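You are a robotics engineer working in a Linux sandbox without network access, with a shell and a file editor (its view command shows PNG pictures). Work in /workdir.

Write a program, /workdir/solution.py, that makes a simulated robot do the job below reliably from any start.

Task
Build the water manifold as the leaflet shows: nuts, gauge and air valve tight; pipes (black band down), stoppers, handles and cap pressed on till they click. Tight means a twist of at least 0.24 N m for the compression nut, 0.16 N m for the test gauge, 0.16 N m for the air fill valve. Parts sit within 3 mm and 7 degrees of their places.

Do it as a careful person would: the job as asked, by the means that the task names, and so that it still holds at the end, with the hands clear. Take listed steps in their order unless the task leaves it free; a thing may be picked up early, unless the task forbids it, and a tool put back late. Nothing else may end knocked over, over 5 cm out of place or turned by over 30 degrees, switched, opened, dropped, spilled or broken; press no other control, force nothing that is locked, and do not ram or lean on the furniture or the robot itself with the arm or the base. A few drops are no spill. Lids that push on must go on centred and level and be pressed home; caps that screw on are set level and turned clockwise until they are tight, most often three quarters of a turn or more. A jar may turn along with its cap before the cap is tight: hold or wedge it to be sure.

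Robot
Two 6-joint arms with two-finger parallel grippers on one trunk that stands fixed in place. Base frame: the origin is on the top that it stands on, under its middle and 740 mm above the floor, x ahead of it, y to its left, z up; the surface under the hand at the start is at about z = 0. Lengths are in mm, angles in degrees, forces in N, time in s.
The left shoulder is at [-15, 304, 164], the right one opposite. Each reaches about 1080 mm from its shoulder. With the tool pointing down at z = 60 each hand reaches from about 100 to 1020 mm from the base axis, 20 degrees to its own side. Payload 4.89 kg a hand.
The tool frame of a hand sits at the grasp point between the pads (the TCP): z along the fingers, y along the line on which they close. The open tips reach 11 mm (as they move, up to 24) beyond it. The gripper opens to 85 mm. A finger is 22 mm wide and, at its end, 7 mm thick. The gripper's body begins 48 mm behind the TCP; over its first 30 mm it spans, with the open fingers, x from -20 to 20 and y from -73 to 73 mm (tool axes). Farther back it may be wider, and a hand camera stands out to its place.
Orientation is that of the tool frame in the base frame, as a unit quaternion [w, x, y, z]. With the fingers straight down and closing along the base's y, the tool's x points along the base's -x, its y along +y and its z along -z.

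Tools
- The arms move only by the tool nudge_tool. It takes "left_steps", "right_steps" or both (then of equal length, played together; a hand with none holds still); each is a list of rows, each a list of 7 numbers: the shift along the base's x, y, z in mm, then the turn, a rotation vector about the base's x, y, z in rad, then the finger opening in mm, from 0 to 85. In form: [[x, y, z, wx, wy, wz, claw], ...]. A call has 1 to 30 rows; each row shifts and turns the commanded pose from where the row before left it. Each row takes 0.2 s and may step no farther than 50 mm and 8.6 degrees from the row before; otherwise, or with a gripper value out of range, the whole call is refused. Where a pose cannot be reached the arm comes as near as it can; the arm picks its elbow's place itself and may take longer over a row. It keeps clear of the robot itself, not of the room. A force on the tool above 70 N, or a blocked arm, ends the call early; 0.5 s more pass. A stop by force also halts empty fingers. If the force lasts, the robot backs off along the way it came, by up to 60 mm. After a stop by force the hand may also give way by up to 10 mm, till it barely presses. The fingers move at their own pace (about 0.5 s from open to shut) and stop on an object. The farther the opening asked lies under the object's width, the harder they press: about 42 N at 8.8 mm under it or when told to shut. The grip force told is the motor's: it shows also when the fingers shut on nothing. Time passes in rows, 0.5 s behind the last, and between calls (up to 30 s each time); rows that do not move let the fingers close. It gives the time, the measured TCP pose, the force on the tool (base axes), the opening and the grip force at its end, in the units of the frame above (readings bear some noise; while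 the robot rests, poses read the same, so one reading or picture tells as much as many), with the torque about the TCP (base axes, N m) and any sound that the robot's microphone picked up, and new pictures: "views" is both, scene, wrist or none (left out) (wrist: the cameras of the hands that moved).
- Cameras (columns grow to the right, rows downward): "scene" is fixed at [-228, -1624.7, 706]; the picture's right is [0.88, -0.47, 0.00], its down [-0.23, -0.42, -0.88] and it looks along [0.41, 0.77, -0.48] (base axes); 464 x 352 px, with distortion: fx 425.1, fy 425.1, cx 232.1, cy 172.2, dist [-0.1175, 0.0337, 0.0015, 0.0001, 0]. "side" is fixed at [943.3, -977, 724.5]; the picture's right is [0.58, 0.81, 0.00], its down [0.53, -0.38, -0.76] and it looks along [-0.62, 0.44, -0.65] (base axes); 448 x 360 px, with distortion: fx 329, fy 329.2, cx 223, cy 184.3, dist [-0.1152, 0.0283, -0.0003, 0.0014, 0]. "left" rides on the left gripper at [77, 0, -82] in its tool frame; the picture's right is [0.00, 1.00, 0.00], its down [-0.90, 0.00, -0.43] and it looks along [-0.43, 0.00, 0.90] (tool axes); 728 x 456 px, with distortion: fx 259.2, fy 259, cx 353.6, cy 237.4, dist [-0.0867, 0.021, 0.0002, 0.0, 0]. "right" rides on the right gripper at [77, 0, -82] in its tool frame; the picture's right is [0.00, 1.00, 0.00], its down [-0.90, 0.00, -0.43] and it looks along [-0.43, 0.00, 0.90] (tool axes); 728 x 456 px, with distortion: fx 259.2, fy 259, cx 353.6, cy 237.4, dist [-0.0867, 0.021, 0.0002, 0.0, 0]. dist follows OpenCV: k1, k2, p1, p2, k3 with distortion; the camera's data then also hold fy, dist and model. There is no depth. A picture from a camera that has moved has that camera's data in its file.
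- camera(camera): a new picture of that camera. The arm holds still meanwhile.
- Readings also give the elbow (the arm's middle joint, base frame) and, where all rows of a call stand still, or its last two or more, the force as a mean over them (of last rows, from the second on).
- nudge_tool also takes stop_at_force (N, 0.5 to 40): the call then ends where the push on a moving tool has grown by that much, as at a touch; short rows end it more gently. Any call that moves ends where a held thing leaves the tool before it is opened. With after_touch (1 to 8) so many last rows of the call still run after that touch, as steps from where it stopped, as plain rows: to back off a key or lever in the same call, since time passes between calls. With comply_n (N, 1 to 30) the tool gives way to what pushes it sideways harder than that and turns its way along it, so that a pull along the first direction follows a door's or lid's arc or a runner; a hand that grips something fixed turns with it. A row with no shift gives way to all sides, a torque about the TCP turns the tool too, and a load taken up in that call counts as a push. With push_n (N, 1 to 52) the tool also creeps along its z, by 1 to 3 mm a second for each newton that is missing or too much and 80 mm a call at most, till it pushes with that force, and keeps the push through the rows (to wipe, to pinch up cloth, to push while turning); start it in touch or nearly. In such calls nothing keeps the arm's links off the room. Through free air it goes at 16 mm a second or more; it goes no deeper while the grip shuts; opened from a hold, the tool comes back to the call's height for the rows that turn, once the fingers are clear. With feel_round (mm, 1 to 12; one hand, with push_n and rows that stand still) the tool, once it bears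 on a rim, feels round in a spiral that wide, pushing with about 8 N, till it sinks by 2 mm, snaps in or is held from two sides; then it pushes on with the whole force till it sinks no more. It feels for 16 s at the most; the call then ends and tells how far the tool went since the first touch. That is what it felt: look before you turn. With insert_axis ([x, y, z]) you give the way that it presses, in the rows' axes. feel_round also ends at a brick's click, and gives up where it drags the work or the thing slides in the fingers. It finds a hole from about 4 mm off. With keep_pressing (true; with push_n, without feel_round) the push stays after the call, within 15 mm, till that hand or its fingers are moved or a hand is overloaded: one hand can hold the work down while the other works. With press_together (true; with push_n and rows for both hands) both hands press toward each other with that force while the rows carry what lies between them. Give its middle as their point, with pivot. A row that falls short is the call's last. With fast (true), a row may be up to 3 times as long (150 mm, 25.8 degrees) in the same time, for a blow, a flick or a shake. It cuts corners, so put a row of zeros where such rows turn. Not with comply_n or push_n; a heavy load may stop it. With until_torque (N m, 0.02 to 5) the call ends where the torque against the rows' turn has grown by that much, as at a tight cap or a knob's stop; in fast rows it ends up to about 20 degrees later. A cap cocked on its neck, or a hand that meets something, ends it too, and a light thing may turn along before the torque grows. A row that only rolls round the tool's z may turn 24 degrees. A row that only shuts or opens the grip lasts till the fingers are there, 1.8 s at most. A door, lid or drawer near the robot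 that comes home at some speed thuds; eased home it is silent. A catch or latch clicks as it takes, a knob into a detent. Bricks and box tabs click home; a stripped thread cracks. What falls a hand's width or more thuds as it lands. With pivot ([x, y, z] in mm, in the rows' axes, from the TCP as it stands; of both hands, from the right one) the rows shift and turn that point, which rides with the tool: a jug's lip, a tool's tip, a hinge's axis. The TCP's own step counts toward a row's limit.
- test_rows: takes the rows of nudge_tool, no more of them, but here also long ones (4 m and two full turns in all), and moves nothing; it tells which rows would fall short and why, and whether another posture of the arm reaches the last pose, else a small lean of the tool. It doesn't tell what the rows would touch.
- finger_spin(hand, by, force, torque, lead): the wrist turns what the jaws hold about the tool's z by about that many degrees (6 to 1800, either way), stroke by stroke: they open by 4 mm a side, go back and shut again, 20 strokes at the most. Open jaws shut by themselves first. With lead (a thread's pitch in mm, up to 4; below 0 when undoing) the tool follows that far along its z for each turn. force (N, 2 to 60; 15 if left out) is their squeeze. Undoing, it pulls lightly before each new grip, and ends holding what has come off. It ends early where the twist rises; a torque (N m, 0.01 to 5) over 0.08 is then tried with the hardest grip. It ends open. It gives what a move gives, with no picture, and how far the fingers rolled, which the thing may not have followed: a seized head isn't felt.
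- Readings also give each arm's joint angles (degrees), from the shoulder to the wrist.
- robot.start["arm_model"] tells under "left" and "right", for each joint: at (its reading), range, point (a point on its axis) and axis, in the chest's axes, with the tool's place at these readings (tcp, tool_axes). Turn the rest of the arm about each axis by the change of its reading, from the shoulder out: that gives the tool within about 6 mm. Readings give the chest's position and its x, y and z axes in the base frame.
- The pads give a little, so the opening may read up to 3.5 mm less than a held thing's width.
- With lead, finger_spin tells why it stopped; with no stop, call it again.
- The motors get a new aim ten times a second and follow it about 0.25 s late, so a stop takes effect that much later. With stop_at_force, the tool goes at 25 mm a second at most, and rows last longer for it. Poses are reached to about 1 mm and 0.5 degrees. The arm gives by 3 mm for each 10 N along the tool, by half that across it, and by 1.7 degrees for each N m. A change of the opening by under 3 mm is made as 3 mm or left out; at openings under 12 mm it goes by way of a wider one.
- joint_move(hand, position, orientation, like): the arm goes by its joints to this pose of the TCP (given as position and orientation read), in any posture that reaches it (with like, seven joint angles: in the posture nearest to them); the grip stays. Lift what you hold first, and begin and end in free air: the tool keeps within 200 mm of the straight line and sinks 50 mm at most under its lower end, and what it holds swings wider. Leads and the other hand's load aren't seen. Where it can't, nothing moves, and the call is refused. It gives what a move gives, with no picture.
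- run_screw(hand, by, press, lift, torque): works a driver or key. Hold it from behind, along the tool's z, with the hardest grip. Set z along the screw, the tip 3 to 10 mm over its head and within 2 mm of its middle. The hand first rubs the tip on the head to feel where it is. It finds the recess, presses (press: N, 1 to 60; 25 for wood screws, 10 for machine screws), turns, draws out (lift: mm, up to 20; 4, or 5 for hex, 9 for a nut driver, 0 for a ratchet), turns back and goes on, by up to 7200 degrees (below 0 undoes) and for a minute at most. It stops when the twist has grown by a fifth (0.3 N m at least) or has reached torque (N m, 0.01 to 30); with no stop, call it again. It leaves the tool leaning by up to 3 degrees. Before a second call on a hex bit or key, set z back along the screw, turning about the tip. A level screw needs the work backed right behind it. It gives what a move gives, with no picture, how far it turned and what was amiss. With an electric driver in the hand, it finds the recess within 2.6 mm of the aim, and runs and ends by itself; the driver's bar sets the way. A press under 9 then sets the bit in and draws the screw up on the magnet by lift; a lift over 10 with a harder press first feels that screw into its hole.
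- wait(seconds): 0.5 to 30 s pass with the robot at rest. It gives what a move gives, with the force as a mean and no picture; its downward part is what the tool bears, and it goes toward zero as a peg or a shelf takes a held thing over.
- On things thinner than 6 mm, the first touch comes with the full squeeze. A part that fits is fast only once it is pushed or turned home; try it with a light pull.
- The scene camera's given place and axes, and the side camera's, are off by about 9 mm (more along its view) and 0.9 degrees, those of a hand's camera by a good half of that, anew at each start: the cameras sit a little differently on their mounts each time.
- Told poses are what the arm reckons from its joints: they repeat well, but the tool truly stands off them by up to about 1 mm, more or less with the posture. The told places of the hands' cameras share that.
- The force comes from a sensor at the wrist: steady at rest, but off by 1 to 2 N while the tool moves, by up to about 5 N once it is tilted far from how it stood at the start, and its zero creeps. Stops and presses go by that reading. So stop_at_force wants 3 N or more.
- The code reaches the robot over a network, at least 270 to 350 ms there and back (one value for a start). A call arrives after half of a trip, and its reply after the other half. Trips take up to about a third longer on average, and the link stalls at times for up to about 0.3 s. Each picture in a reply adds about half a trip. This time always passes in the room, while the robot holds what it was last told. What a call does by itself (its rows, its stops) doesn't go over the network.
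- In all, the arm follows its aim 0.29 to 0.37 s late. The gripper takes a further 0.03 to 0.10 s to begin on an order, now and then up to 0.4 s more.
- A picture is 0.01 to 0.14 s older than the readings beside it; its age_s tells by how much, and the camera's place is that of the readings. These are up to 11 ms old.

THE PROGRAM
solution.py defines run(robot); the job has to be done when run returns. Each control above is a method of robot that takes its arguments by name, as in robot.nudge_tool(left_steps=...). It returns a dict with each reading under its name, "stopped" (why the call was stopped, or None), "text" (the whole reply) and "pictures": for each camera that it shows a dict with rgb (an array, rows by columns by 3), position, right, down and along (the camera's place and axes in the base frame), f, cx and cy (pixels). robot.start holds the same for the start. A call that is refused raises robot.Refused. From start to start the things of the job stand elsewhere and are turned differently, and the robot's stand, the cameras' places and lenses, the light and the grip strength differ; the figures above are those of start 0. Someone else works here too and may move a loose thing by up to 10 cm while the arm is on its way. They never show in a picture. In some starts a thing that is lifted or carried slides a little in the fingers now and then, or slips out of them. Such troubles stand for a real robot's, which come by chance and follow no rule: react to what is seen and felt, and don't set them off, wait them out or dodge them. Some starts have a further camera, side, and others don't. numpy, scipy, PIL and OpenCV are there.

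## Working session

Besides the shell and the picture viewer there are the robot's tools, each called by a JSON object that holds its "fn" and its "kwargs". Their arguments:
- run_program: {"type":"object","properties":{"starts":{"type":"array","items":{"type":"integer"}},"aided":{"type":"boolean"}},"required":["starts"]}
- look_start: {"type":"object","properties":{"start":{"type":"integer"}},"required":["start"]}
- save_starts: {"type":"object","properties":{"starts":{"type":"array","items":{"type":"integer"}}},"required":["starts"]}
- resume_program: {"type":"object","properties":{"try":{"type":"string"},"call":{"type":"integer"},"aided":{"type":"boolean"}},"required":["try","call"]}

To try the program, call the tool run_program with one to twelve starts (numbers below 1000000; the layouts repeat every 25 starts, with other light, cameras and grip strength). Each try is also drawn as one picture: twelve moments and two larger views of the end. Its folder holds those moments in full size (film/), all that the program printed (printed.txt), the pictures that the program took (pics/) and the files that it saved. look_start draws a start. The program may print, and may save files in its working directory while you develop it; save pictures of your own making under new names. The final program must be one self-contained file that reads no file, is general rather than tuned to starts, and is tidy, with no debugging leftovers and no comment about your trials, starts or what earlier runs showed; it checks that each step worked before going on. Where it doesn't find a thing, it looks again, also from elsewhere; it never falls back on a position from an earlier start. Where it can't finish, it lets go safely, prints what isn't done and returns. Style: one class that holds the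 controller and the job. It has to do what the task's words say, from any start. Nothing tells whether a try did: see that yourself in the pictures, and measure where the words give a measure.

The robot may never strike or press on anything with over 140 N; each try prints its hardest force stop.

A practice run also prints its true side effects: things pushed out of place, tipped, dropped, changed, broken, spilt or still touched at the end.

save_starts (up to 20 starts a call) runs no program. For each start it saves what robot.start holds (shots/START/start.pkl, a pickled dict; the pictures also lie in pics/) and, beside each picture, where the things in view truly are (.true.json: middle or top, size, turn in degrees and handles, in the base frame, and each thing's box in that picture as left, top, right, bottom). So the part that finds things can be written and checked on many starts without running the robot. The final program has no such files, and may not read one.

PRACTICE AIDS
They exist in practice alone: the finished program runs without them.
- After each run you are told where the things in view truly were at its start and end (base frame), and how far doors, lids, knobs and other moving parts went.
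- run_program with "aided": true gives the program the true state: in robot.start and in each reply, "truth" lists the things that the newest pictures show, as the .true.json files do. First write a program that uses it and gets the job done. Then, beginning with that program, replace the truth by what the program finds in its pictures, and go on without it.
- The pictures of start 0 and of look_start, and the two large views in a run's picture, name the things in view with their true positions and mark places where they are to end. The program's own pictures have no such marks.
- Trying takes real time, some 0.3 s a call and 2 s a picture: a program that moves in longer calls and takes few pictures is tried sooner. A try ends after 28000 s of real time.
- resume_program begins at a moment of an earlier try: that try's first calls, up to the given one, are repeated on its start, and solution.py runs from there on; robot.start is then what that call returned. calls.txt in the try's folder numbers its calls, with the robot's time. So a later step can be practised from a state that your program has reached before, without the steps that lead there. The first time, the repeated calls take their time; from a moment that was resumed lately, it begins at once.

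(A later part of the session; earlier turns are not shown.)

```bash
cd /workdir; cat -n src/p2.py | sed -n 1,380p
```

```text
     1	
     2	
     3	def carried(tools, spheres):
     4	    """Centres and radii of spheres that ride with the tool, for each of its poses."""
     5	    return spheres[:, :3] @ tools[:, :3, :3].transpose(0, 2, 1) + tools[:, None, :3, 3], spheres[:, 3]
     6	
     7	
     8	def joined(*groups):
     9	    return np.concatenate([group[0] for group in groups], 1), np.concatenate([group[1] for group in groups])
    10	
    11	
    12	def apart(a, b):
    13	    """Distance and angle between poses."""
    14	    trace = np.sum(a[..., :3, :3] * b[..., :3, :3], (-1, -2))
    15	    return norm(a[..., :3, 3] - b[..., :3, 3], axis=-1), np.degrees(np.arccos(np.clip((trace - 1) / 2, -1, 1)))
    16	
    17	
    18	def foot_blocks(arm):
    19	    frame = pose(arm.base * [1, 1, 0])
    20	    return [post(frame, 75, 0, 90), post(frame, 62, 0, 226)]
    21	
    22	
    23	MAST_POLE = ([-5, 0, 80], [-150, 0, 700], 25)
    24	MAST_FOOT = [post(pose(), 50, 0, 105), block(pose(), -90, 72, -25, 25, 72, 108)]
    25	PARKED = np.array([[-155.0, -15, 95, 80, 90, 0]])
    26	STEP, STEP_ANGLE = 48.0, 8.4
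    27	SNUG, ROOMY = 2.5, 15.0
    28	
    29	
    30	# ---------------------------------------------------------------- grasps and places
    31	
    32	def pinch(centre, height, tilt, width):
    33	    """The tool pose that takes what stands at centre, with its lowest corner at height."""
    34	    low = -1.0 if tilt >= 0 else 1.0
    35	    upright = 1 - abs(tilt) / 45
    36	    corner = np.array([centre[0] - low * 11 * upright * abs(upright), centre[1], height])
    37	    return pose(corner - down(tilt) @ [low * 11, 0, tip(width)], 0, down(tilt))
    38	
    39	
    40	def grasps(part):
    41	    """Groups of tool poses that all hold the part alike, each with its cost."""
    42	    spec, rest, groups = KINDS[part.kind], rest_of(part.pose), []
    43	    if rest == "lying":
    44	        centre, height = apply(part.pose, spec.lying * UP), max(1.8, spec.side - 10)
    45	        yaw = heading(part.pose[:, 2])
    46	        ways = [([yaw], spec.width, centre), ([yaw + 180], spec.width, centre)]
    47	        if spec.height < 42:
    48	            ways += [([yaw - 90, yaw + 90], (spec.height, spec.height), middle(part))]
    49	    else:
    50	        centre, yaw = middle(part), heading(part.pose[:, 0])
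    51	        height = part.pose[2, 3] + spec.standing if rest == "standing" else max(1.8, spec.height - 20)
    52	        ways = [(np.arange(0, 360, 15), spec.width, centre)]
    53	        if part.kind == "handle":
    54	            ways = [([yaw - 90, yaw + 90], spec.width, centre), ([yaw, yaw + 180], (14, 14), centre)]
    55	    for yaws, width, centre in ways:
    56	        for tilt in (2, 12, -13, 22, -22, 35, -35, 45, -45, 55, -55):
    57	            tools = spun(pinch(centre, height, tilt, width[0]), centre, yaws)
    58	            proper = width == spec.width
    59	            groups.append(Record(tools=tools, width=width, proper=proper,
    60	                                 opening=spec.opening if proper else round(width[1] + 14),
    61	                                 cost=abs(tilt) / 18 + max(0, -tilt) / 60 + (0 if proper else 3)))
    62	    return groups
    63	
    64	
    65	def tilt_for(hold):
    66	    """The tilt of the tool at which the held part is upright."""
    67	    return np.degrees(np.arctan2(hold[0, 2], -hold[2, 2]))
    68	
    69	
    70	def make_site(kind, tone, x, y, entry, seat):
    71	    """A place on the manifold: the part's foot meets it at entry and is led down to seat."""
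    72	    return Record(kind=kind, tone=tone, x=x, y=y, entry=entry, seat=seat, part=None,
    73	                  name=f"{tone} {kind}" if tone else kind)
    74	
    75	
    76	# For a thread: how far the part rests under its entry and how much further it goes, the height
    77	# of the fingertips over its foot, the tilts to try, the longest stroke and the last twist (N m).
    78	THREADS = {
    79	    "nut": Record(loose=65, travel=6, tips=3, tilts=(28, 35, 45, 52, -35, -45), stroke=135, torque=0.75),
    80	    "valve": Record(loose=59, travel=3, tips=3, tilts=(0, 20, -20, 35, -35, 45, -45), stroke=180, torque=0.55),
    81	    "gauge": Record(loose=59, travel=3, tips=24, tilts=(0, 20, -20, 35, -35, 45, -45), stroke=180, torque=0.55),
    82	}
    83	
    84	
    85	def job_sites():
    86	    """The places in the order of the leaflet; the middle outlet comes first, while it has room."""
    87	    outlets = sorted(OUTLETS.items(), key=lambda outlet: abs(outlet[1]))
    88	    rounds = [("pipe", BAR_Y, 84, 68), ("ring", BAR_Y, 158, 88), ("nut", BAR_Y, 158, 82),
    89	              ("stopper", BAR_Y, 158, 144), ("handle", VALVE_Y, 58.2, 50.5)]
    90	    sites = [make_site(kind, tone, x, y, entry, seat) for kind, y, entry, seat in rounds for tone, x in outlets]
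    91	    return sites + [make_site("valve", None, AIR_X, BAR_Y, 63, 59), make_site("cap", None, AIR_X, BAR_Y, 97.3, 88),
    92	                    make_site("gauge", None, GAUGE_X, BAR_Y, 62, 59)]
    93	
    94	
    95	def suits(part, site):
    96	    return part.kind == site.kind and (site.kind not in ("pipe", "handle") or part.tone == site.tone)
    97	
    98	
    99	class ManifoldBuilder:
   100	    """Moves the arms, keeps a map of the table and does the job."""
   101	
   102	    def __init__(self, robot):
   103	        self.robot, self.reading = robot, robot.start
   104	        self.arms = [arm_geometry(robot.start, name) for name in ("right", "left")]
   105	        for arm, other in zip(self.arms, self.arms[::-1]):
   106	            arm.other, arm.command, arm.gap = other, self.measured(arm), 85
   107	            arm.mount, arm.calibrated, arm.parked, arm.load = np.eye(4), False, False, None
   108	            arm.shunned = []
   109	        self.arm = self.arms[0]
   110	        self.sites, self.loose = job_sites(), []
   111	        self.manifold = self.rack = self.easel = None
   112	        self.bare, self.seen = np.zeros((2, *TABLE.shape[:2]), bool)
   113	        self.unknown = np.full(TABLE.shape[:2], -200.0)
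   114	        self.last_loss, self.searches, self.leeway = None, 0, 0
   115	        self.chance = np.random.default_rng(0)
   116	
   117	    # ------------------------------------------------------------ readings and moves
   118	
   119	    def measured(self, arm):
   120	        w, x, y, z = self.reading[f"{arm.name}_orientation"]
   121	        return pose(self.reading[f"{arm.name}_position"], 0, Rotation.from_quat([x, y, z, w]).as_matrix())
   122	
   123	    def sensed(self, what):
   124	        return np.array(self.reading[f"{self.arm.name}_{what}"])
   125	
   126	    def clicked(self):
   127	        return any(sound in str(self.reading.get("heard")) for sound in ("snap", "click"))
   128	
   129	    def play(self, rows, **options):
   130	        rows = np.array(rows, float).tolist()
   131	        self.reading = self.robot.nudge_tool(**{f"{self.arm.name}_steps": rows}, **options)
   132	        self.arm.gap, self.arm.parked = round(rows[-1][6]), False
   133	        return self.reading["stopped"]
   134	
   135	    def follow(self, tools, gap=None, step=STEP, **options):
   136	        """Moves in straight lines through the poses; tells whether the tool got to the last."""
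   137	        arm, rows, poses = self.arm, [], []
   138	        gap = arm.gap if gap is None else gap
   139	        for a, b in zip([arm.command, *tools], tools):
   140	            rotation = Rotation.from_matrix(b[:3, :3] @ a[:3, :3].T).as_rotvec()
   141	            count = int(max(norm(b[:3, 3] - a[:3, 3]) / step, np.degrees(norm(rotation)) / STEP_ANGLE)) + 1
   142	            row = np.r_[(b[:3, 3] - a[:3, 3]) / count, rotation / count, gap]
   143	            rows += [row] * count
   144	            poses += [pose(a[:3, 3] + k * row[:3], 0, Rotation.from_rotvec(k * row[3:6]).as_matrix() @ a[:3, :3])
   145	                      for k in range(1, count + 1)]
   146	        for first in range(0, len(rows), 30):
   147	            stopped = self.play(rows[first:first + 30], **options)
   148	            arm.command = poses[first:first + 30][-1]
   149	            distance, angle = apart(arm.command, self.measured(arm))
   150	            if stopped or distance > 1.2 or angle > 1:
   151	                aim, arm.command = arm.command, self.measured(arm)
   152	                if not stopped and "out of reach" in self.reading["text"] and (distance > 3 or angle > 2):
   153	                    arm.shunned.append(aim)
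   154	                    return False
   155	                if stopped:
   156	                    return False
   157	        return True
   158	
   159	    def grip(self, gap):
   160	        self.play([[0] * 6 + [gap]])
   161	
   162	    def push(self, force, **options):
   163	        """Presses straight down from where the tool is."""
   164	        rows = [[0] * 6 + [self.arm.gap]] * (1 if options else 8)
   165	        self.play(rows, push_n=force, insert_axis=[0, 0, -1], **options)
   166	        self.arm.command = self.measured(self.arm)
   167	
   168	    def align(self, tool):
   169	        """Moves to a pose and takes up what is left of the error."""
   170	        arrived = self.follow([tool])
   171	        if arrived and norm((self.measured(self.arm) - tool)[:2, 3]) > 0.55:
   172	            self.arm.command = self.measured(self.arm)
   173	            arrived = self.follow([tool])
   174	        return arrived
   175	
   176	    def holds(self, width):
   177	        return width[0] - 3.6 < self.sensed("finger_gap") < width[1] + 2
   178	
   179	    # ------------------------------------------------------------ room to move
   180	
   181	    def mounted(self):
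   182	        return [site.part for site in self.sites if site.part]
   183	
   184	    def obstacles(self, ignore=()):
   185	        blocks = []
   186	        if self.manifold is not None:
   187	            blocks += manifold_blocks(self.manifold)
   188	        if self.rack is not None:
   189	            blocks += [block(self.rack, *limits) for limits in RACK_BOXES]
   190	            blocks += [post(self.rack, 5, 0, 45, (x, 0)) for x in RACK_PEGS]
   191	        if self.easel is not None:
   192	            blocks += [block(self.easel @ EASEL_LEAN, -4, 30, -218, 218, 0, 305),
   193	                       block(self.easel, 0, 170, -218, 218, 0, 4), block(self.easel, 70, 170, -218, 218, 0, 120)]
   194	        for parts, frame in ((self.loose, np.eye(4)), (self.mounted(), self.manifold)):
   195	            for part in parts:
   196	                if not any(part is other for other in ignore):
   197	                    blocks += part_blocks(part.kind, frame @ part.pose)
   198	        return blocks
   199	
   200	    def clearance(self, arm, tools, gap, load=None, ignore=(), planning=True):
   201	        """The room that arm and hand have at each tool pose; negative where it can't be taken.
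   202	
   203	        While planning, the other arm is taken to be parked."""
   204	        tools = np.array(tools)
   205	        flat = tools.reshape(-1, 4, 4)
   206	        joints, room = joints_for(arm, flat), np.full(len(flat), -99.0)
   207	        usable = ((joints > JOINT_RANGE[0]) & (joints < JOINT_RANGE[1])).all(1)
   208	        for refused in arm.shunned:
   209	            distance, angle = apart(flat, refused)
   210	            usable &= (distance > 20) | (angle > 12)
   211	        spheres = hand_spheres(gap)
   212	        if load:
   213	            spheres = np.vstack([spheres, load_spheres(load.part.kind, load.hold)])
   214	        outline = np.vstack([hand_spheres(85)[:4], hand_spheres(85)[4::3]])
   215	        others = posture(arm.other, PARKED if planning else joints_for(arm.other, arm.other.command[None]))[1]
   216	        others.append((arm.other.base * [1, 1, 0], arm.other.base, 72))
   217	        blocks = self.obstacles(ignore) + MAST_FOOT
   218	        for chunk in np.array_split(np.flatnonzero(usable), usable.sum() // 60 + 1) if usable.any() else ():
   219	            links = posture(arm, joints[chunk])[1]
   220	            wrist, limbs = beads(links[4:]), beads(links[1:4])
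   221	            centres, radii = joined(carried(flat[chunk], spheres), wrist, beads(links[3:4]))
   222	            far_end = joined(carried(flat[chunk], outline), wrist)
   223	            whole = joined(far_end, limbs)
   224	            cells = np.clip((centres[..., :2] - TABLE[0, 0, :2]) / CELL + 0.5, 0, np.array(TABLE.shape[:2]) - 1)
   225	            outside, height = self.unknown[cells[..., 0].astype(int), cells[..., 1].astype(int)], centres[..., 2]
   226	            unseen = np.max([outside, (height - 100 + 1.75 * outside) / 2, height - 280], 0)
   227	            body = np.min([block_distance(*far_end, foot_blocks(arm)) - 11,
   228	                           capsule_distance(*far_end, *links[0]) - 10,
   229	                           capsule_distance(*far_end, *links[1]) - 22,
   230	                           capsule_distance(*whole, *MAST_POLE) - 12,
   231	                           *[capsule_distance(*whole, *link) - 35 for link in others]], 0)
   232	            room[chunk] = np.min([2 * (body + self.leeway), block_distance(centres, radii, blocks),
   233	                                  (np.minimum(unseen, height + 12 * (radii == 0)) - radii).min(1)], 0)
   234	        return room.reshape(tools.shape[:-2])
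   235	
   236	    def leg(self, a, b, fineness=1):
   237	        """Tool poses, one row apart, along a straight line between two postures."""
   238	        tools = posture(self.arm, np.linspace(a, b, 25))[0]
   239	        distance, angle = apart(tools[1:], tools[:-1])
   240	        rows = np.r_[0, np.cumsum(np.maximum(distance / STEP, angle / STEP_ANGLE) + 1e-6)]
   241	        stations = np.linspace(0, rows[-1], (int(rows[-1] * 1.04) + 1) * fineness + 1)
   242	        return posture(self.arm, a + np.interp(stations, rows, np.linspace(0, 1, 25))[:, None] * (b - a))[0]
   243	
   244	    def route(self, goal, gap, margin, scatter):
   245	        """The shortest free way over waypoints above, behind and scattered round both ends, or None."""
   246	        arm, ends = self.arm, np.array([self.arm.command, goal])
   247	        nodes = list(ends)
   248	        for end, joints in zip(ends, np.nan_to_num(joints_for(arm, ends))):
   249	            for tool in (end, backed(end, 80), backed(end, 170)):
   250	                nodes += [shifted(tool, (z - tool[2, 3]) * UP) for z in (230, 330) if z > tool[2, 3] + 30]
   251	            nodes += [shifted(end, 60 * UP), backed(end, 80), backed(end, 170)]
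   252	            nodes += list(posture(arm, np.array([[joints[0], lift, elbow, lift + elbow, 90, joints[5]]
   253	                                                 for lift, elbow in ((0, 97), (-8, 88), (22, 62))]))[0])
   254	            for x, y, z, yaw in self.chance.uniform([-80, -80, 10, -30], [80, 80, 170, 30], (scatter, 4)):
   255	                nodes.append(pose(end[:3, 3] + [x, y, z], yaw, end[:3, :3]))
   256	        room = self.clearance(arm, nodes, gap, arm.load, planning=False)
   257	        keep = [0, 1] + [k for k in range(2, len(nodes)) if room[k] > margin * 2 / 3]
   258	        joints, room = joints_for(arm, np.array(nodes)[keep]), room[keep]
   259	        if np.isnan(joints).any():
   260	            return None
   261	
   262	        def free(i, j):
   263	            tools = self.leg(joints[i], joints[j], 2)[1:]
   264	            need = np.minimum.reduce([np.full(len(tools), margin)] + [
   265	                room[k] - 1.5 + 0.1 * apart(tools, nodes[keep[k]])[0] for k in (i, j)])
   266	            return (self.clearance(arm, tools, gap, arm.load, planning=False) >= need).all()
   267	
   268	        def length(i, j):
   269	            return norm((joints[i] - joints[j]) * [1.5, 1.5, 1.2, 0.8, 1, 1]) / STEP_ANGLE
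   270	
   271	        queue, reached = [(0.0, 0.0, [0])], set()
   272	        tests = 0
   273	        while queue and tests < 900:
   274	            _, cost, way = heapq.heappop(queue)
   275	            tests += way[-1] not in reached
   276	            if way[-1] in reached or (len(way) > 1 and not free(*way[-2:])):
   277	                continue
   278	            if way[-1] == 1:
   279	                legs = [self.leg(joints[i], joints[j]) for i, j in zip(way, way[1:])]
   280	                return list(np.concatenate(legs)[1:])
   281	            reached.add(way[-1])
   282	            for k in set(range(len(joints))) - reached:
   283	                total = cost + length(way[-1], k) + 2
   284	                heapq.heappush(queue, (total + 1.3 * length(k, 1), total, way + [k]))
   285	        return None
   286	
   287	    def travel(self, goal, gap=None):
   288	        """Goes to a pose by a free way; the fingers narrow first and widen last."""
   289	        arm = self.arm
   290	        gap = arm.gap if gap is None else gap
   291	        for _ in range(3):
   292	            way = self.route(goal, min(gap, arm.gap), ROOMY, 0) or self.route(goal, min(gap, arm.gap), ROOMY / 2, 25)
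   293	            if way is None:
   294	                arm.shunned.append(goal)
   295	                return False
   296	            if self.follow(way, min(gap, arm.gap)):
   297	                if gap != arm.gap:
   298	                    self.grip(gap)
   299	                return True
   300	            if arm.load and not self.holds(arm.load.width):
   301	                return False
   302	        return False
   303	
   304	    def park(self):
   305	        arm = self.arm
   306	        if not arm.parked:
   307	            if not self.travel(posture(arm, PARKED)[0][0]):
   308	                raise RuntimeError(f"the {arm.name} arm finds no way to its resting place")
   309	            arm.parked = True
   310	
   311	    def use(self, arm):
   312	        """Makes this the working arm, with the other out of its way and its camera measured."""
   313	        if not arm.other.parked:
   314	            self.arm = arm.other
   315	            self.park()
   316	        self.arm = arm
   317	        if not arm.calibrated and self.manifold is not None:
   318	            self.calibrate()
   319	
   320	    # ------------------------------------------------------------ looking
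   321	
   322	    def picture(self):
   323	        arm = self.arm
   324	        picture = self.robot.camera(camera=arm.name)["pictures"][arm.name]
   325	        view = make_view(picture, arm.mount, self.measured(arm), min(float(self.sensed("finger_gap")), 85),
   326	                         5 if arm.calibrated else 18)
   327	        if arm.load:
   328	            load = arm.load
   329	            view.fingers |= grown(silhouette(view, KINDS[load.part.kind].model.solids, view.tool @ load.hold), 8)
   330	        return view
   331	
   332	    def look_at(self, target, distance, yaw=None, tilt=0):
   333	        """A picture of a place from the best free pose, or None where there is none."""
   334	        arm = self.arm
   335	        eye_to_tool = np.array([-77, 0, 82]) - distance * np.array([-0.14, 0, 0.99])
   336	        yaws, tilts = np.arange(0, 360, 30) + (yaw or 0), np.array([0, 10, 20, 35, -15, -30])
   337	        tools = np.concatenate([spun(pose(target + down(lean) @ eye_to_tool, 0, down(lean)), target, yaws)
   338	                                for lean in tilts])
   339	        joints = joints_for(arm, tools)
   340	        costs = np.repeat(abs(tilts - tilt) / 10, len(yaws)) + self.effort(arm, joints)
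   341	        if yaw is not None:
   342	            costs += np.tile(abs((yaws - yaw + 180) % 360 - 180) / 10, len(tilts))
   343	        for k in np.argsort(costs)[:np.isfinite(costs).sum()]:
   344	            sight = np.linspace(apply(tools[k], [77, 0, -82]), target, 12)[None]
   345	            hidden = min(capsule_distance(sight, 0, *link)[0] for link in posture(arm, joints[k:k + 1])[1][:2]) < 20
   346	            if not hidden and self.clearance(arm, tools[k], 85, arm.load) > ROOMY:
   347	                if self.travel(tools[k], None if arm.load else 85):
   348	                    return self.picture()
   349	        return None
   350	
   351	    def effort(self, arm, joints):
   352	        """A cost for the way from where the arm is to each posture."""
   353	        return np.nan_to_num(abs(joints - joints_for(arm, arm.command)).max(-1) / 120, nan=np.inf)
   354	
   355	    def chart(self, view):
   356	        """Enters the bare mat that a picture shows; what is neither that nor known is kept clear of."""
   357	        bare, seen = from_above(view, view.mat)
   358	        self.bare |= bare
   359	        self.seen |= seen
   360	        self.outline_unknown()
   361	
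   362	    def outline_unknown(self):
   363	        known = self.obstacles() + [post(pose(), 80, 0, 9)]
   364	        known += [post(pose(arm.base * [1, 1, 0]), 110, 0, 9) for arm in self.arms]
   365	        unknown = ~self.bare
   366	        unknown[unknown] = block_distance(TABLE[unknown][:, None], np.zeros(1), known) >= FAR
   367	        unknown = binary_opening(unknown, np.ones((7, 7)))
   368	        self.unknown = CELL * (distance_transform_edt(~unknown) - distance_transform_edt(unknown))
   369	
   370	    def manifold_model(self):
   371	        """The manifold as it is built so far; only the pipes are sure enough to be fitted to."""
   372	        solids, covers = list(MANIFOLD.solids), []
   373	        for part in self.mounted():
   374	            placed = [apply(part.pose, corners) for corners in KINDS[part.kind].model.solids]
   375	            (solids if part.kind == "pipe" else covers).extend(placed)
   376	        return shape(solids, covers)
   377	
   378	    def rack_model(self):
   379	        pipes = [apply(inv(self.rack) @ part.pose, corners) for part in self.racked()
   380	                 for corners in KINDS["pipe"].model.solids]
```

```bash
cd /workdir; cat -n src/p2.py | sed -n 380,720p
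```

```text
   380	                 for corners in KINDS["pipe"].model.solids]
   381	        return shape(RACK.solids + pipes)
   382	
   383	    def racked(self):
   384	        return [part for part in self.loose if part.racked]
   385	
   386	    def track(self, view, model, frame):
   387	        """The pose of a board that was last at frame, or None if the picture doesn't tell."""
   388	        found, quality = fit_on_table([view], model, frame, (4, 4, 2, 2), (6, 4, 3, 2, 1.5), 4)
   389	        if quality > 0.42 and bare_share(view, model.solids[:1], found) < 0.05:
   390	            return found
   391	        quality, found = settle(view, model, frame)
   392	        if quality > 0.5 and bare_share(view, model.solids[:1], found) < 0.05:
   393	            return found
   394	        quality, found = find_board([view], model)
   395	        return found if quality > 0.55 else None
   396	
   397	    def overview(self):
   398	        """Looks over the table from high up until the manifold is found."""
   399	        arm, views = self.arm, []
   400	        for x, y, tilt in ((330, -290, 0), (330, -290, 22), (350, 0, 5), (350, -620, 5), (480, -200, -10)):
   401	            if self.travel(pose([x, y * arm.mirror[1], 400], 0, down(tilt)), None if arm.load else 85):
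   402	                views.append(self.picture())
   403	                self.chart(views[-1])
   404	            quality, found = find_board(views, self.manifold_model()) if len(views) > 1 else (0, None)
   405	            if quality > 0.42:
   406	                self.manifold = found
   407	                self.outline_unknown()
   408	                return views
   409	        raise RuntimeError("the manifold is nowhere to be seen")
   410	
   411	    def place_easel(self):
   412	        score, found = find_easel(self.bare, self.seen, self.manifold[:3, 3])
   413	        if score > 0.4:
   414	            self.easel = found
   415	            self.outline_unknown()
   416	
   417	    def calibrate(self):
   418	        """Finds how the hand's camera truly sits, from pictures of the manifold from all round."""
   419	        arm, model, marks = self.arm, self.manifold_model(), box(-150, 150, -57, 57, 0, 60)
   420	        spread = np.array([10, 10, 3, 4, 4, 4, 0.6, 0.6, 0.6])
   421	        over = 40 + 60 * bool(self.mounted())
   422	
   423	        def place(values, view):
   424	            return view.told @ inv(twist(values[3:])) @ inv(view.told) @ slid(self.manifold, values[:3])
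   425	
   426	        def misses(values):
   427	            return np.concatenate([values / spread] + [
   428	                (apply(place(values, view), marks) - apply(frame, marks)).ravel() for view, frame in sights])
   429	
   430	        for attempt in range(3):
   431	            sights = []
   432	            for x, distance, yaw, tilt in ((0, 270, 0, 20), (40, 220, 90, 0), (0, 240, 180, 0), (-40, 220, -90, 10)):
   433	                view = self.look_at(apply(self.manifold, [x, 0, over]), distance, yaw + 20 * attempt, tilt)
   434	                if view:
   435	                    self.chart(view)
   436	                    guess = settle(view, model, self.manifold)[1]
   437	                    values, quality = fit([view], model, lambda trial, _: guess @ twist(trial),
   438	                                          (5, 5, 5, 1, 1, 1), (8, 6, 4, 3, 2, 1.5), 5)
   439	                    if quality > 0.45:
   440	                        sights.append((view, guess @ twist(values)))
   441	            if len(sights) > 2:
   442	                views = [view for view, _ in sights]
   443	                values, quality = fit(views, model, place, spread, (4, 3, 2, 1.5, 1.5), 4,
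   444	                                      least_squares(misses, np.zeros(9)).x)
   445	                if quality > 0.45:
   446	                    self.manifold = slid(self.manifold, values[:3])
   447	                    arm.mount, arm.calibrated = twist(values[3:]), True
   448	                    return self.correct(views)
   449	        raise RuntimeError(f"the {arm.name} camera can't be measured against the manifold")
   450	
   451	    def correct(self, views):
   452	        for view in views:
   453	            view.eye = view.told @ self.arm.mount
   454	            mask_fingers(view, 5)
   455	        return views
   456	
   457	    def place_rack(self, views):
   458	        """Finds the rack, and the pipes on its pegs by their colours."""
   459	        on_manifold = (abs(apply(inv(self.manifold), TABLE)) < [180, 65, 1]).all(-1)
   460	        quality, found = find_board(views, RACK, on_manifold)
   461	        if quality < 0.5:
   462	            return
   463	        self.rack = fit_on_table(views, RACK, found, (3, 3, 2), (3, 2, 1.5), 4)[0]
   464	        self.loose = [part for part in self.loose if not part.racked]
   465	        frames, votes = [pose(apply(self.rack, [x, 0, RACK_TOP])) for x in RACK_PEGS], [Counter() for _ in RACK_PEGS]
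   466	        for view in views:
   467	            hidden = view.fingers.copy()
   468	            for k in np.argsort([norm((frame - view.eye)[:3, 3]) for frame in frames]):
   469	                shown = silhouette(view, [cylinder(5, 45, 85)], frames[k]) & ~hidden
   470	                hidden |= silhouette(view, [cylinder(9, 0, 92)], frames[k])
   471	                if shown.sum() > 20:
   472	                    votes[k][None if view.mat[shown].mean() > 0.3 else tone_of(view.tone[shown])] += shown.sum()
   473	        for frame, tones in zip(frames, votes):
   474	            tone = max(tones, key=tones.get, default=None)
   475	            if tone in OUTLETS:
   476	                self.loose.append(make_part("pipe", tone, frame, racked=True))
   477	        self.outline_unknown()
   478	
   479	    def move_rack(self, found):
   480	        for part in self.racked():
   481	            part.pose = pose([*(found @ inv(self.rack) @ part.pose)[:2, 3], RACK_TOP])
   482	        self.rack = found
   483	
   484	    def forget(self, part):
   485	        self.loose = [other for other in self.loose if other is not part]
   486	
   487	    def lose(self, part):
   488	        self.forget(part)
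   489	        self.last_loss = middle(part)
   490	
   491	    def notice(self, view, target=None):
   492	        """Brings the map up to date with a picture; the target is measured anew in any case."""
   493	        model = self.manifold_model()
   494	        if bare_share(view, model.solids[:1], self.manifold) > 0.08:
   495	            found = self.track(view, model, self.manifold)
   496	            self.manifold = self.manifold if found is None else found
   497	        if self.rack is not None and bare_share(view, RACK.solids[:1], self.rack) > 0.1:
   498	            found = self.track(view, self.rack_model(), self.rack)
   499	            self.move_rack(self.rack if found is None else found)
   500	        unknown = silhouette(view, model.skins, self.manifold)
   501	        if self.rack is not None:
   502	            unknown |= silhouette(view, self.rack_model().skins, self.rack)
   503	        if self.easel is not None:
   504	            unknown |= silhouette(view, EASEL.skins, self.easel)
   505	        for arm in self.arms:
   506	            unknown |= silhouette(view, [cylinder(75, 0, 60)], pose(arm.base * [1, 1, 0]))
   507	        unknown = grown(unknown, 2) | view.fingers
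   508	        hidden = unknown.copy()
   509	        for part in [part for part in self.loose if not part.racked]:
   510	            drawn = silhouette(view, KINDS[part.kind].model.solids, part.pose)
   511	            shown, distance = drawn & ~hidden, norm(middle(part) - view.eye[:3, 3])
   512	            settled = part is not target and part.score > 1.05 and distance > 0.8 * part.range
   513	            if shown.sum() > max(30, 0.5 * drawn.sum()) and distance < 450 and view.mat[shown].mean() > 0.8:
   514	                self.lose(part)
   515	            elif settled and view.mat[shown].sum() < 0.4 * shown.sum():
   516	                unknown |= grown(drawn, 2)
   517	        for found in find_parts(view, unknown, self.manifold[:3, 3]):
   518	            near = [part for part in self.loose
   519	                    if norm((middle(part) - middle(found))[:2]) < 0.9 * (KINDS[part.kind].side + KINDS[found.kind].side)]
   520	            if not near:
   521	                self.loose.append(found)
   522	            elif not near[0].racked and (doubt(found) < 1.5 * doubt(near[0]) or near[0] is target):
   523	                vars(near[0]).update(vars(found))
   524	        self.chart(view)
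   525	
   526	    def viewpoints(self):
   527	        """Places to look at for a missing part: where one was lost, then all round the manifold."""
   528	        centre = self.manifold[:3, 3]
   529	        places = [] if self.last_loss is None else [self.last_loss * [1, 1, 0]]
   530	        grid = [np.array([x, centre[1] + y, 0]) for x in (130, 420) for y in (-440, -220, 0, 200, 380)]
   531	        return places + sorted(grid, key=lambda place: norm(place - (places[0] if places else centre)))
   532	
   533	    def search(self, satisfied, rounds):
   534	        """Looks from one place after another, each round from another side, till it is satisfied."""
   535	        for _ in range(rounds):
   536	            for place in self.viewpoints():
   537	                if satisfied():
   538	                    return True
   539	                view = self.look_at(place, 340, (0, 120, -120)[self.searches % 3])
   540	                if view is None and self.searches:
   541	                    self.use(self.arm.other)
   542	                    view = self.look_at(place, 340)
   543	                if view:
   544	                    if any(site.kind == "pipe" and not site.part and not self.candidates(site) for site in self.sites):
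   545	                        self.place_rack([view])
   546	                    self.notice(view)
   547	            self.searches += 1
   548	        return satisfied()
   549	
   550	    def wanted(self, site):
   551	        return sum(suits(site, other) for other in self.sites if not other.part)
   552	
   553	    def candidates(self, site):
   554	        """The surest of the parts that suit a site, no more than are still wanted."""
   555	        return sorted([part for part in self.loose if suits(part, site)], key=doubt)[:self.wanted(site)]
   556	
   557	    def all_found(self):
   558	        return all(sum(part.score > 1.02 for part in self.candidates(site)) == self.wanted(site) for site in self.sites)
   559	
   560	    def survey(self):
   561	        """Finds the manifold, the easel, the rack and all parts."""
   562	        for self.arm in self.arms:
   563	            self.follow([shifted(self.arm.command, max(0, 400 - self.arm.command[2, 3]) * UP)])
   564	        self.use(self.arms[0])
   565	        views = self.overview()
   566	        self.place_easel()
   567	        views = self.calibrate() + self.correct(views)
   568	        for y in (280, -340):
   569	            view = self.look_at(np.array([300, self.manifold[1, 3] + y, 0]), 370, 0, 10)
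   570	            if view:
   571	                self.chart(view)
   572	                views.append(view)
   573	        self.place_easel()
   574	        self.place_rack(views)
   575	        for view in views:
   576	            self.notice(view)
   577	        self.search(self.all_found, 1)
   578	
   579	    def see_manifold(self):
   580	        """Measures the manifold from where the hand is; False if it had to go and look for it."""
   581	        model, view = self.manifold_model(), self.picture()
   582	        found = self.track(view, model, self.manifold)
   583	        steep = view.eye[2, 2] < -0.65
   584	        if found is not None and (steep or apart(found, self.manifold)[0] < 3):
   585	            self.manifold = found if steep else self.manifold
   586	            return True
   587	        view = self.look_at(apply(self.manifold, [0, 0, 80]), 280)
   588	        found = view and self.track(view, model, self.manifold)
   589	        if found is None:
   590	            self.overview()
   591	        else:
   592	            self.manifold = found
   593	        return False
   594	
   595	    # ------------------------------------------------------------ planning
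   596	
   597	    def rated(self, arm, tools, paths, gap, ignore=(), need=SNUG):
   598	        """(cost, tool) for the tool poses whose paths are free, the best first."""
   599	        room = self.clearance(arm, tools, gap, ignore=ignore)
   600	        tools, room = tools[room > need], room[room > need]
   601	        if len(tools):
   602	            room = np.minimum(room, self.clearance(arm, paths(tools), gap, ignore=ignore).min(0))
   603	        costs = np.maximum(0, 12 - room) / 3 + self.effort(arm, joints_for(arm, tools))
   604	        return [(costs[k], tools[k]) for k in np.argsort(costs) if room[k] > need]
   605	
   606	    def standoff(self, part):
   607	        return 90 if part.kind in ("pipe", "gauge") else 60
   608	
   609	    def lift(self, part):
   610	        return (60 if part.racked else 25) * UP
   611	
   612	    def picks(self, arm, part, group):
   613	        def paths(tools):
   614	            away = [backed(tools, self.standoff(part) * share) for share in (0.25, 0.5, 1)]
   615	            return away + [shifted(tools, self.lift(part) * share) for share in (0.5, 1)]
   616	
   617	        return self.rated(arm, group.tools, paths, group.opening, [part])
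   618	
   619	    def entry_poses(self, site, hold):
   620	        """The tool poses that set the held part upright on the mouth of its place."""
   621	        upright = pose(attitude=down(tilt_for(hold)))
   622	        mouth = apply(self.manifold, [site.x, site.y, site.entry])
   623	        tool = shifted(upright, mouth - (upright @ hold)[:3, 3])
   624	        if site.kind == "handle":
   625	            return spun(tool, mouth, heading(self.manifold[:, 0]) - heading((tool @ hold)[:, 0]) + np.array([0, 180]))
   626	        return spun(tool, mouth, heading(self.manifold[:, 0]) + np.arange(0, 360, 15))
   627	
   628	    def placings(self, arm, site, hold, need=SNUG):
   629	        tilt, depth = tilt_for(hold), site.entry - site.seat
   630	        if abs(hold[1, 2]) > 0.1 or abs(tilt) > 58:
   631	            return []
   632	        own_pipe = [other.part for other in self.sites if other.x == site.x and other.kind == "pipe"]
   633	        ignore = own_pipe if site.kind in ("ring", "nut") else ()
   634	        heights = np.linspace(-depth, 45, 7)
   635	        rated = self.rated(arm, self.entry_poses(site, hold), lambda tools: [shifted(tools, z * UP) for z in heights],
   636	                           round(KINDS[site.kind].width[1] + 7), ignore, need)
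   637	        return [(cost + abs(tilt) / 25 + max(0, -tilt) / 90, tool) for cost, tool in rated]
   638	
   639	    def switching(self, arm):
   640	        return 0 if arm is self.arm else 2.5 if arm.calibrated else 4
   641	
   642	    def direct_plan(self, parts, site, known):
   643	        """The best way to take one of the parts and bring it straight to its place, or None."""
   644	        options = [(group.cost + self.switching(arm), arm, part, group)
   645	                   for part in parts for group in grasps(part) if group.proper for arm in self.arms]
   646	        best = None
   647	        for cost, arm, part, group in sorted(options, key=lambda option: option[0]):
   648	            if best and cost >= best.cost - 0.5:
   649	                break
   650	            hold = inv(group.tools[0]) @ part.pose
   651	            key = (arm.name, *hold[:3, 2:].round(1).ravel())
   652	            if key not in known:
   653	                known[key] = self.placings(arm, site, hold)
   654	            picks = known[key] and self.picks(arm, part, group)
   655	            if picks and (not best or cost + picks[0][0] + known[key][0][0] < best.cost):
   656	                best = Record(cost=cost + picks[0][0] + known[key][0][0], arm=arm, part=part, group=group,
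   657	                              tool=picks[0][1], rest=None)
   658	        return best
   659	
   660	    def open_spots(self, part):
   661	        """Places on the bare mat with much room, near the manifold and handy for an arm."""
   662	        free = self.bare | (self.unknown > 60)
   663	        free[free] = block_distance(TABLE[free][:, None], np.zeros(1), self.obstacles([part]) + MAST_FOOT) > 3
   664	        room = CELL * distance_transform_edt(free)
   665	        awkward = np.min([abs(norm(TABLE[..., :2] - arm.base[:2], axis=2) - 520) for arm in self.arms], 0)
   666	        merit = np.minimum(room, 100) - 0.06 * norm(TABLE - self.manifold[:3, 3], axis=2) - 0.05 * awkward
   667	        merit[(room < 38) | (awkward > 200) | (TABLE[..., 0] < 130)] = -np.inf
   668	        spots = []
   669	        while len(spots) < 8 and np.isfinite(merit.max()):
   670	            spots.append(TABLE[np.unravel_index(merit.argmax(), merit.shape)])
   671	            merit[norm(TABLE - spots[-1], axis=2) < 90] = -np.inf
   672	        return spots
   673	
   674	    def put_downs(self, arm, part, hold, opening, spots):
   675	        """(cost, tool, pose of the part) for setting it down as it was taken or a quarter turned."""
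   676	        spec, options = KINDS[part.kind], []
   677	        taken = part.pose @ inv(hold)
   678	        tilt = np.degrees(np.arctan2(taken[2, 0], -taken[2, 2]))
   679	        for lean in (tilt, tilt - 90, tilt + 90):
   680	            tool = pose(attitude=down(lean))
   681	            frame = tool @ hold
   682	            rest = rest_of(frame)
   683	            turned = lean != tilt
   684	            if abs(lean) > 58 or rest not in rests(part.kind) or (turned and frame[2, 2] < part.pose[2, 2] + 0.5):
   685	                continue
   686	            tool[2, 3] = {"standing": 0, "lying": spec.side, "inverted": spec.height}[rest] - frame[2, 3]
   687	            drop = max(0, 1 - apply(tool, box(-11, 11, 0, 0, 0, tip(spec.width[0])))[:, 2].min())
   688	            if drop > (10 if rest == "lying" else 3):
   689	                continue
   690	            centre = apply(tool @ hold, spec.height / 2 * UP) * [1, 1, 0]
   691	            for order, spot in enumerate(spots):
   692	                tools = spun(shifted(tool, spot - centre + drop * UP), spot, np.arange(0, 360, 20))
   693	                options += [(cost + order / 3 - 3 * frame[2, 2], tool, shifted(tool @ hold, -drop * UP))
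   694	                            for cost, tool in self.rated(arm, tools, lambda tools: [shifted(tools, 45 * UP)],
   695	                                                         opening, [part])]
   696	        return sorted(options, key=lambda option: option[0])
   697	
   698	    def staging_plan(self, parts, site, known, stages):
   699	        """A way to set a part down elsewhere, so that it gets to its place after so many such stages."""
   700	        options = [(group.cost + self.switching(arm), arm, part, group)
   701	                   for part in parts for group in grasps(part) for arm in self.arms]
   702	        spots, tried = self.open_spots(parts[0]), set()
   703	        for _, arm, part, group in sorted(options, key=lambda option: option[0]):
   704	            for _, pick in self.picks(arm, part, group)[:1]:
   705	                for _, _, frame in self.put_downs(arm, part, inv(pick) @ part.pose, group.opening, spots):
   706	                    staged, rest = make_part(part.kind, part.tone, frame), rest_of(frame)
   707	                    direction = frame[:2, 2] if rest == "lying" else frame[:2, 0] * (part.kind == "handle")
   708	                    key = (rest, *middle(staged).round(-1), *(2 * direction).round())
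   709	                    if key in tried or (rest == "lying" and sum(old[0] == rest for old in tried) >= 36 / stages ** 2):
   710	                        continue
   711	                    tried.add(key)
   712	                    everything = self.loose
   713	                    self.forget(part)
   714	                    onward = self.plan([staged], site, known, stages - 1)
   715	                    self.loose = everything
   716	                    if onward and onward.cost < 11:
   717	                        return Record(cost=onward.cost, arm=arm, part=part, group=group, tool=pick, rest=frame)
   718	        return None
   719	
   720	    def plan(self, parts, site, known, stages):
```

```bash
cd /workdir; cat -n src/p2.py | sed -n 720,1030p
```

```text
   720	    def plan(self, parts, site, known, stages):
   721	        if stages:
   722	            return self.staging_plan(parts, site, known, stages)
   723	        return self.direct_plan(parts, site, known)
   724	
   725	    def best_plan(self, site):
   726	        """The plan with the fewest stages that isn't awkward."""
   727	        parts, known, awkward = self.candidates(site), {}, None
   728	        for stages in range(3):
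   729	            plan = self.plan(parts, site, known, stages)
   730	            if plan and plan.cost < 13:
   731	                return plan
   732	            awkward = awkward or plan
   733	        return awkward
   734	
   735	    def stroke_plan(self, site):
   736	        """The arm, tilt and range of headings in which a part can be turned on its thread."""
   737	        thread, spec, best = THREADS[site.kind], KINDS[site.kind], None
   738	        yaws, gap = np.arange(0, 360, 5), round(spec.width[1] + 6)
   739	        for arm in (self.arm, self.arm.other):
   740	            for tilt in thread.tilts:
   741	                floor = self.switching(arm) * 5 + abs(tilt) / 5 + 3 * (tilt < 0)
   742	                if best and floor + 1200 / thread.stroke >= best.cost:
   743	                    continue
   744	                tools = self.stroke_poses(site, tilt, yaws)
   745	                room = self.clearance(arm, [tools, shifted(tools, -thread.travel * UP)], gap, ignore=[site.part]).min(0)
   746	                roll = joints_for(arm, tools)[:, 5]
   747	                steps = (room > SNUG) & np.roll(room > SNUG, -1) & (abs(np.roll(roll, -1) - roll) < 30)
   748	                for first in np.flatnonzero(steps & ~np.roll(steps, 1)):
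   749	                    span = 5 * np.argmin(np.roll(steps, -first))
   750	                    sweep, centre = min(span, thread.stroke), yaws[first] + span / 2
   751	                    gate = self.stroke_poses(site, tilt, [centre])[0]
   752	                    way = [backed(gate, distance) for distance in (15, 30, 50, 80)]
   753	                    if (sweep >= 20 and (not best or floor + 1200 / sweep < best.cost)
   754	                            and self.clearance(arm, way, gap, ignore=[site.part]).min() > SNUG):
   755	                        best = Record(cost=floor + 1200 / sweep, arm=arm, tilt=tilt, centre=centre, sweep=sweep, gap=gap)
   756	        return best
   757	
   758	    def stroke_poses(self, site, tilt, yaws):
   759	        thread, axis = THREADS[site.kind], apply(self.manifold, [site.x, site.y, 0])
   760	        return spun(pinch(axis, thread.loose + thread.tips, tilt, KINDS[site.kind].width[0]), axis, yaws)
   761	
   762	    # ------------------------------------------------------------ handling
   763	
   764	    def measure(self, part):
   765	        """Measures a part from the pose before its grasp; False if it is no longer there."""
   766	        view = self.picture()
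   767	        if part.racked:
   768	            found = self.track(view, self.rack_model(), self.rack)
   769	            self.move_rack(self.rack if found is None else found)
   770	        part.range = np.inf
   771	        self.notice(view, part)
   772	        if part.range == np.inf and any(part is other for other in self.loose):
   773	            model = KINDS[part.kind].model
   774	            found, quality = fit_on_table([view], model, part.pose, (3, 3, 6), (5, 4, 3, 2, 1.5), 1, middle(part))
   775	            if quality > 0.4 and bare_share(view, model.solids, found) < 0.35:
   776	                part.pose, part.range = found, norm(middle(part) - view.eye[:3, 3])
   777	            else:
   778	                self.lose(part)
   779	        return any(part is other for other in self.loose)
   780	
   781	    def take(self, plan):
   782	        """Picks the part up as planned; False if that came to nothing."""
   783	        arm, part, group, kind = self.arm, plan.part, plan.group, plan.part.kind
   784	        if not self.travel(backed(plan.tool, self.standoff(part)), group.opening):
   785	            return False
   786	        if not self.measure(part) or part.kind != kind:
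   787	            return False
   788	        tools = np.concatenate([other.tools for other in grasps(part) if other.width == group.width])
   789	        distance, angle = apart(tools, plan.tool)
   790	        best = np.argmin(distance + angle)
   791	        tool, start = tools[best], arm.command
   792	        way = [backed(tool, self.standoff(part) - 10), backed(tool, 25), tool]
   793	        if distance[best] > 12 or angle[best] > 14 or self.clearance(arm, way, group.opening, ignore=[part]).min() < 1:
   794	            return False
   795	        if self.align(way[0]) and self.follow([tool], step=5, stop_at_force=8):
   796	            self.grip(0)
   797	            if self.holds(group.width):
   798	                hold = inv(self.measured(arm)) @ part.pose
   799	                hold[1, 3] -= apply(hold, KINDS[kind].height / 2 * UP)[1]
   800	                arm.load = Record(part=part, hold=hold, width=group.width, opening=group.opening)
   801	                self.forget(part)
   802	                self.follow([shifted(tool, self.lift(part))], step=20)
   803	                return self.still_held()
   804	        self.grip(group.opening)
   805	        self.follow([start])
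   806	        self.notice(self.picture(), part)
   807	        return False
   808	
   809	    def still_held(self):
   810	        arm = self.arm
   811	        if not self.holds(arm.load.width):
   812	            self.last_loss, arm.load = arm.command[:3, 3].copy(), None
   813	        return arm.load is not None
   814	
   815	    def put_down(self, wanted=None):
   816	        """Sets the held part on an open spot of the mat, as near as may be to the wanted pose."""
   817	        arm, load = self.arm, self.arm.load
   818	        spots = self.open_spots(load.part)
   819	        options = self.put_downs(arm, load.part, load.hold, load.opening, spots)
   820	        if wanted is not None:
   821	            options.sort(key=lambda option: sum(apart(option[2], wanted)))
   822	        for _, tool, frame in options[:4]:
   823	            arrived = self.travel(shifted(tool, 45 * UP))
   824	            if not self.still_held():
   825	                return
   826	            if arrived and self.follow([shifted(tool, 10 * UP)]):
   827	                self.follow([shifted(tool, -1 * UP)], step=2, stop_at_force=3.5)
   828	                self.grip(load.opening)
   829	                load.part.pose, load.part.racked, arm.load = frame, False, None
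   830	                self.loose.append(load.part)
   831	                self.follow([shifted(tool, 45 * UP)])
   832	                return
   833	        raise RuntimeError(f"there is no room to set the {load.part.kind} down")
   834	
   835	    def foot_height(self):
   836	        return (self.measured(self.arm) @ self.arm.load.hold)[2, 3]
   837	
   838	    def bring(self, site):
   839	        """Holds the part just over its place and returns the tool's pose at the mouth, or None."""
   840	        arm, checked = self.arm, False
   841	        for _ in range(4):
   842	            options = self.placings(arm, site, arm.load.hold, 1)
   843	            arrived = options and self.travel(shifted(options[0][1], 45 * UP))
   844	            if not options or not self.still_held():
   845	                return None
   846	            if not arrived:
   847	                continue
   848	            if checked or self.see_manifold():
   849	                tools = self.entry_poses(site, arm.load.hold)
   850	                distance, angle = apart(tools, options[0][1])
   851	                if distance[angle.argmin()] < 8:
   852	                    tool = tools[angle.argmin()]
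   853	                    return tool if self.align(shifted(tool, 6 * UP)) and self.still_held() else None
   854	            else:
   855	                checked = True
   856	        return None
   857	
   858	    def lead_home(self, site, tool, feel):
   859	        """Leads the part from over its mouth down to its seat; tells whether it went in."""
   860	        if site.kind in ("ring", "nut"):
   861	            depth = site.entry - site.seat
   862	            if not self.follow([shifted(tool, -10 * UP)], step=2, stop_at_force=4):
   863	                self.push(8, feel_round=feel)
   864	            if self.foot_height() > site.entry - 8:
   865	                return False
   866	            self.follow([shifted(tool, -depth * UP)], step=5, stop_at_force=8)
   867	            return self.foot_height() < site.entry - 35
   868	        self.push(8 if site.kind in THREADS else 50, feel_round=feel)
   869	        return self.clicked() or self.foot_height() < site.entry - 2.2
   870	
   871	    def insert(self, site):
   872	        """Puts the held part into its place and lets go; False if it was set down or lost instead."""
   873	        arm, load = self.arm, self.arm.load
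   874	        for feel in (3, 5):
   875	            tool = self.bring(site)
   876	            if tool is None:
   877	                break
   878	            went_in, clicked = self.lead_home(site, tool, feel), self.clicked()
   879	            if went_in and (clicked or self.holds(load.width)):
   880	                self.grip(round(load.width[1] + 7))
   881	                height = {"ring": 68, "nut": THREADS["nut"].loose}.get(site.kind, site.seat)
   882	                site.part, arm.load = load.part, None
   883	                site.part.pose, site.part.home = pose([site.x, site.y, height]), clicked
   884	                self.follow([shifted(tool, 45 * UP)])
   885	                return True
   886	            self.follow([shifted(tool, 45 * UP)])
   887	            if not self.still_held():
   888	                return False
   889	        if arm.load:
   890	            self.put_down()
   891	        return False
   892	
   893	    def press_home(self, site):
   894	        """Presses on the part with the shut fingers; tells whether it then sits on its seat."""
   895	        top = site.seat + {"handle": 16.5}.get(site.kind, KINDS[site.kind].height)
   896	
   897	        def poses(tilt):
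   898	            axis = apply(self.manifold, [site.x, site.y, 0])
   899	            return spun(pinch(axis, top, tilt, 0), axis, heading(self.manifold[:, 0]) + np.arange(0, 360, 30))
   900	
   901	        beneath = [other.part for other in self.sites if (other.x, other.y) == (site.x, site.y)]
   902	        options = [(cost + self.switching(arm) + abs(tilt) / 5, arm, tilt, tool)
   903	                   for arm in self.arms for tilt in (0, 20, -20, 35, -35)
   904	                   for cost, tool in self.rated(arm, poses(tilt), lambda tools: [shifted(tools, 55 * UP)], 0, beneath)[:1]]
   905	        for _, arm, tilt, tool in sorted(options, key=lambda option: option[0])[:3]:
   906	            self.use(arm)
   907	            if not self.travel(shifted(tool, 55 * UP), 0) or not self.see_manifold():
   908	                continue
   909	            tools = poses(tilt)
   910	            tool = tools[apart(tools, tool)[1].argmin()]
   911	            self.align(shifted(tool, 20 * UP))
   912	            touched = not self.follow([shifted(tool, -4 * UP)], step=3, stop_at_force=5)
   913	            if touched:
   914	                self.push(52)
   915	            home = touched and (self.clicked() or self.measured(arm)[2, 3] < tool[2, 3] + 1.2)
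   916	            self.follow([shifted(tool, 55 * UP)])
   917	            if not touched:
   918	                self.last_loss, site.part = tool[:3, 3], None
   919	            if home or not touched:
   920	                return home
   921	        return False
   922	
   923	    def swing(self, site, angle, rate, gap, feed=0.0, **options):
   924	        """Turns the tool about the thread's axis, clockwise for a positive angle; returns how far."""
   925	        arm, count = self.arm, min(30, int(np.ceil(abs(angle) / rate)))
   926	        start, axis = arm.command, apply(self.manifold, [site.x, site.y, site.part.pose[2, 3] + 10])
   927	        row = [0, 0, -feed / count, 0, 0, -np.radians(angle) / count, gap]
   928	        stopped = self.play([row] * count, pivot=(axis - start[:3, 3]).tolist(), **options)
   929	        arm.command = shifted(spun(start, axis, [-angle])[0], -feed * UP)
   930	        if stopped or apart(arm.command, self.measured(arm))[1] > 3:
   931	            arm.command = self.measured(arm)
   932	        return (heading(start[:, 1]) - heading(arm.command[:, 1]) - angle / 2 + 180) % 360 - 180 + angle / 2
   933	
   934	    def tighten(self, site):
   935	        """Screws the part down stroke by stroke, and at last slowly against its stop."""
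   936	        thread, spec = THREADS[site.kind], KINDS[site.kind]
   937	        checked = False
   938	        for _ in range(4):
   939	            plan = self.stroke_plan(site)
   940	            if plan is None:
   941	                return False
   942	            self.use(plan.arm)
   943	            if self.travel(backed(self.stroke_poses(site, plan.tilt, [plan.centre])[0], 80), plan.gap):
   944	                if checked or self.see_manifold():
   945	                    break
   946	                checked = True
   947	        else:
   948	            return False
   949	        sunk = thread.loose - site.part.pose[2, 3]
   950	        tool = shifted(self.stroke_poses(site, plan.tilt, [plan.centre])[0], -sunk * UP)
   951	        at, turned, slowly, tight = plan.sweep / 2, 0.0, False, False
   952	        arrived = self.align(backed(tool, 60)) and self.follow([tool], step=5, stop_at_force=8)
   953	        while arrived and not tight and turned < 2200:
   954	            at += self.swing(site, -at, STEP_ANGLE, plan.gap)
   955	            self.grip(0 if slowly else round(spec.width[0] - 5))
   956	            if not self.holds(spec.width):
   957	                self.last_loss, site.part = tool[:3, 3], None
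   958	                break
   959	            if slowly:
   960	                angle = self.swing(site, min(plan.sweep, 36), 1.2, 0, until_torque=thread.torque)
   961	                tight = bool(self.reading["stopped"])
   962	                slowly = self.sensed("torque")[2] > 0.15
   963	            else:
   964	                feed = min(plan.sweep * thread.travel / 1200, thread.travel - sunk)
   965	                angle = self.swing(site, plan.sweep, 8, self.arm.gap, feed, until_torque=0.22)
   966	                slowly, sunk = bool(self.reading["stopped"]), sunk + feed
   967	                site.part.pose[2, 3] = thread.loose - sunk
   968	            at, turned = at + angle, turned + max(angle, 5)
   969	            self.grip(plan.gap)
   970	        self.grip(plan.gap)
   971	        if arrived:
   972	            self.swing(site, plan.sweep / 2 - at, STEP_ANGLE, plan.gap)
   973	        self.follow([backed(tool, 80)])
   974	        return tight
   975	
   976	    def fetch(self, site):
   977	        """Takes a part for the site and either mounts it or sets it down in a better place."""
   978	        if not self.search(lambda: bool(self.candidates(site)), 3):
   979	            raise RuntimeError(f"no {site.name} is to be found")
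   980	        plan = self.best_plan(site)
   981	        if plan is None:
   982	            if self.leeway:
   983	                self.search(lambda: False, 1)
   984	            self.leeway = 14
   985	            return
   986	        self.use(plan.arm)
   987	        if self.take(plan):
   988	            if plan.rest is None:
   989	                self.insert(site)
   990	            else:
   991	                self.put_down(plan.rest)
   992	
   993	    def complete(self, site):
   994	        """Mounts the part of one site and makes it fast."""
   995	        self.leeway = 0
   996	        for _ in range(14):
   997	            if not site.part:
   998	                self.fetch(site)
   999	            elif site.kind == "ring" or site.part.home:
  1000	                return
  1001	            elif site.kind in THREADS:
  1002	                if self.tighten(site):
  1003	                    return
  1004	            elif self.press_home(site):
  1005	                return
  1006	        raise RuntimeError(f"the {site.name} could not be made fast")
  1007	
  1008	    def withdraw(self):
  1009	        """Sets down what is still held and takes the hands clear."""
  1010	        try:
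  1011	            if self.arm.load:
  1012	                self.put_down()
  1013	            self.park()
  1014	        except (RuntimeError, self.robot.Refused) as trouble:
  1015	            print(f"Could not withdraw: {trouble}.")
  1016	
  1017	    def build(self):
  1018	        waiting = list(self.sites)
  1019	        try:
  1020	            self.survey()
  1021	            while waiting:
  1022	                self.complete(waiting[0])
  1023	                print(f"Done: {waiting.pop(0).name}.")
  1024	        except (RuntimeError, self.robot.Refused) as trouble:
  1025	            print(f"Stopped: {trouble}. Not done: {', '.join(site.name for site in waiting)}.")
  1026	        self.withdraw()
  1027	
  1028	
  1029	def run(robot):
  1030	    ManifoldBuilder(robot).build()
```

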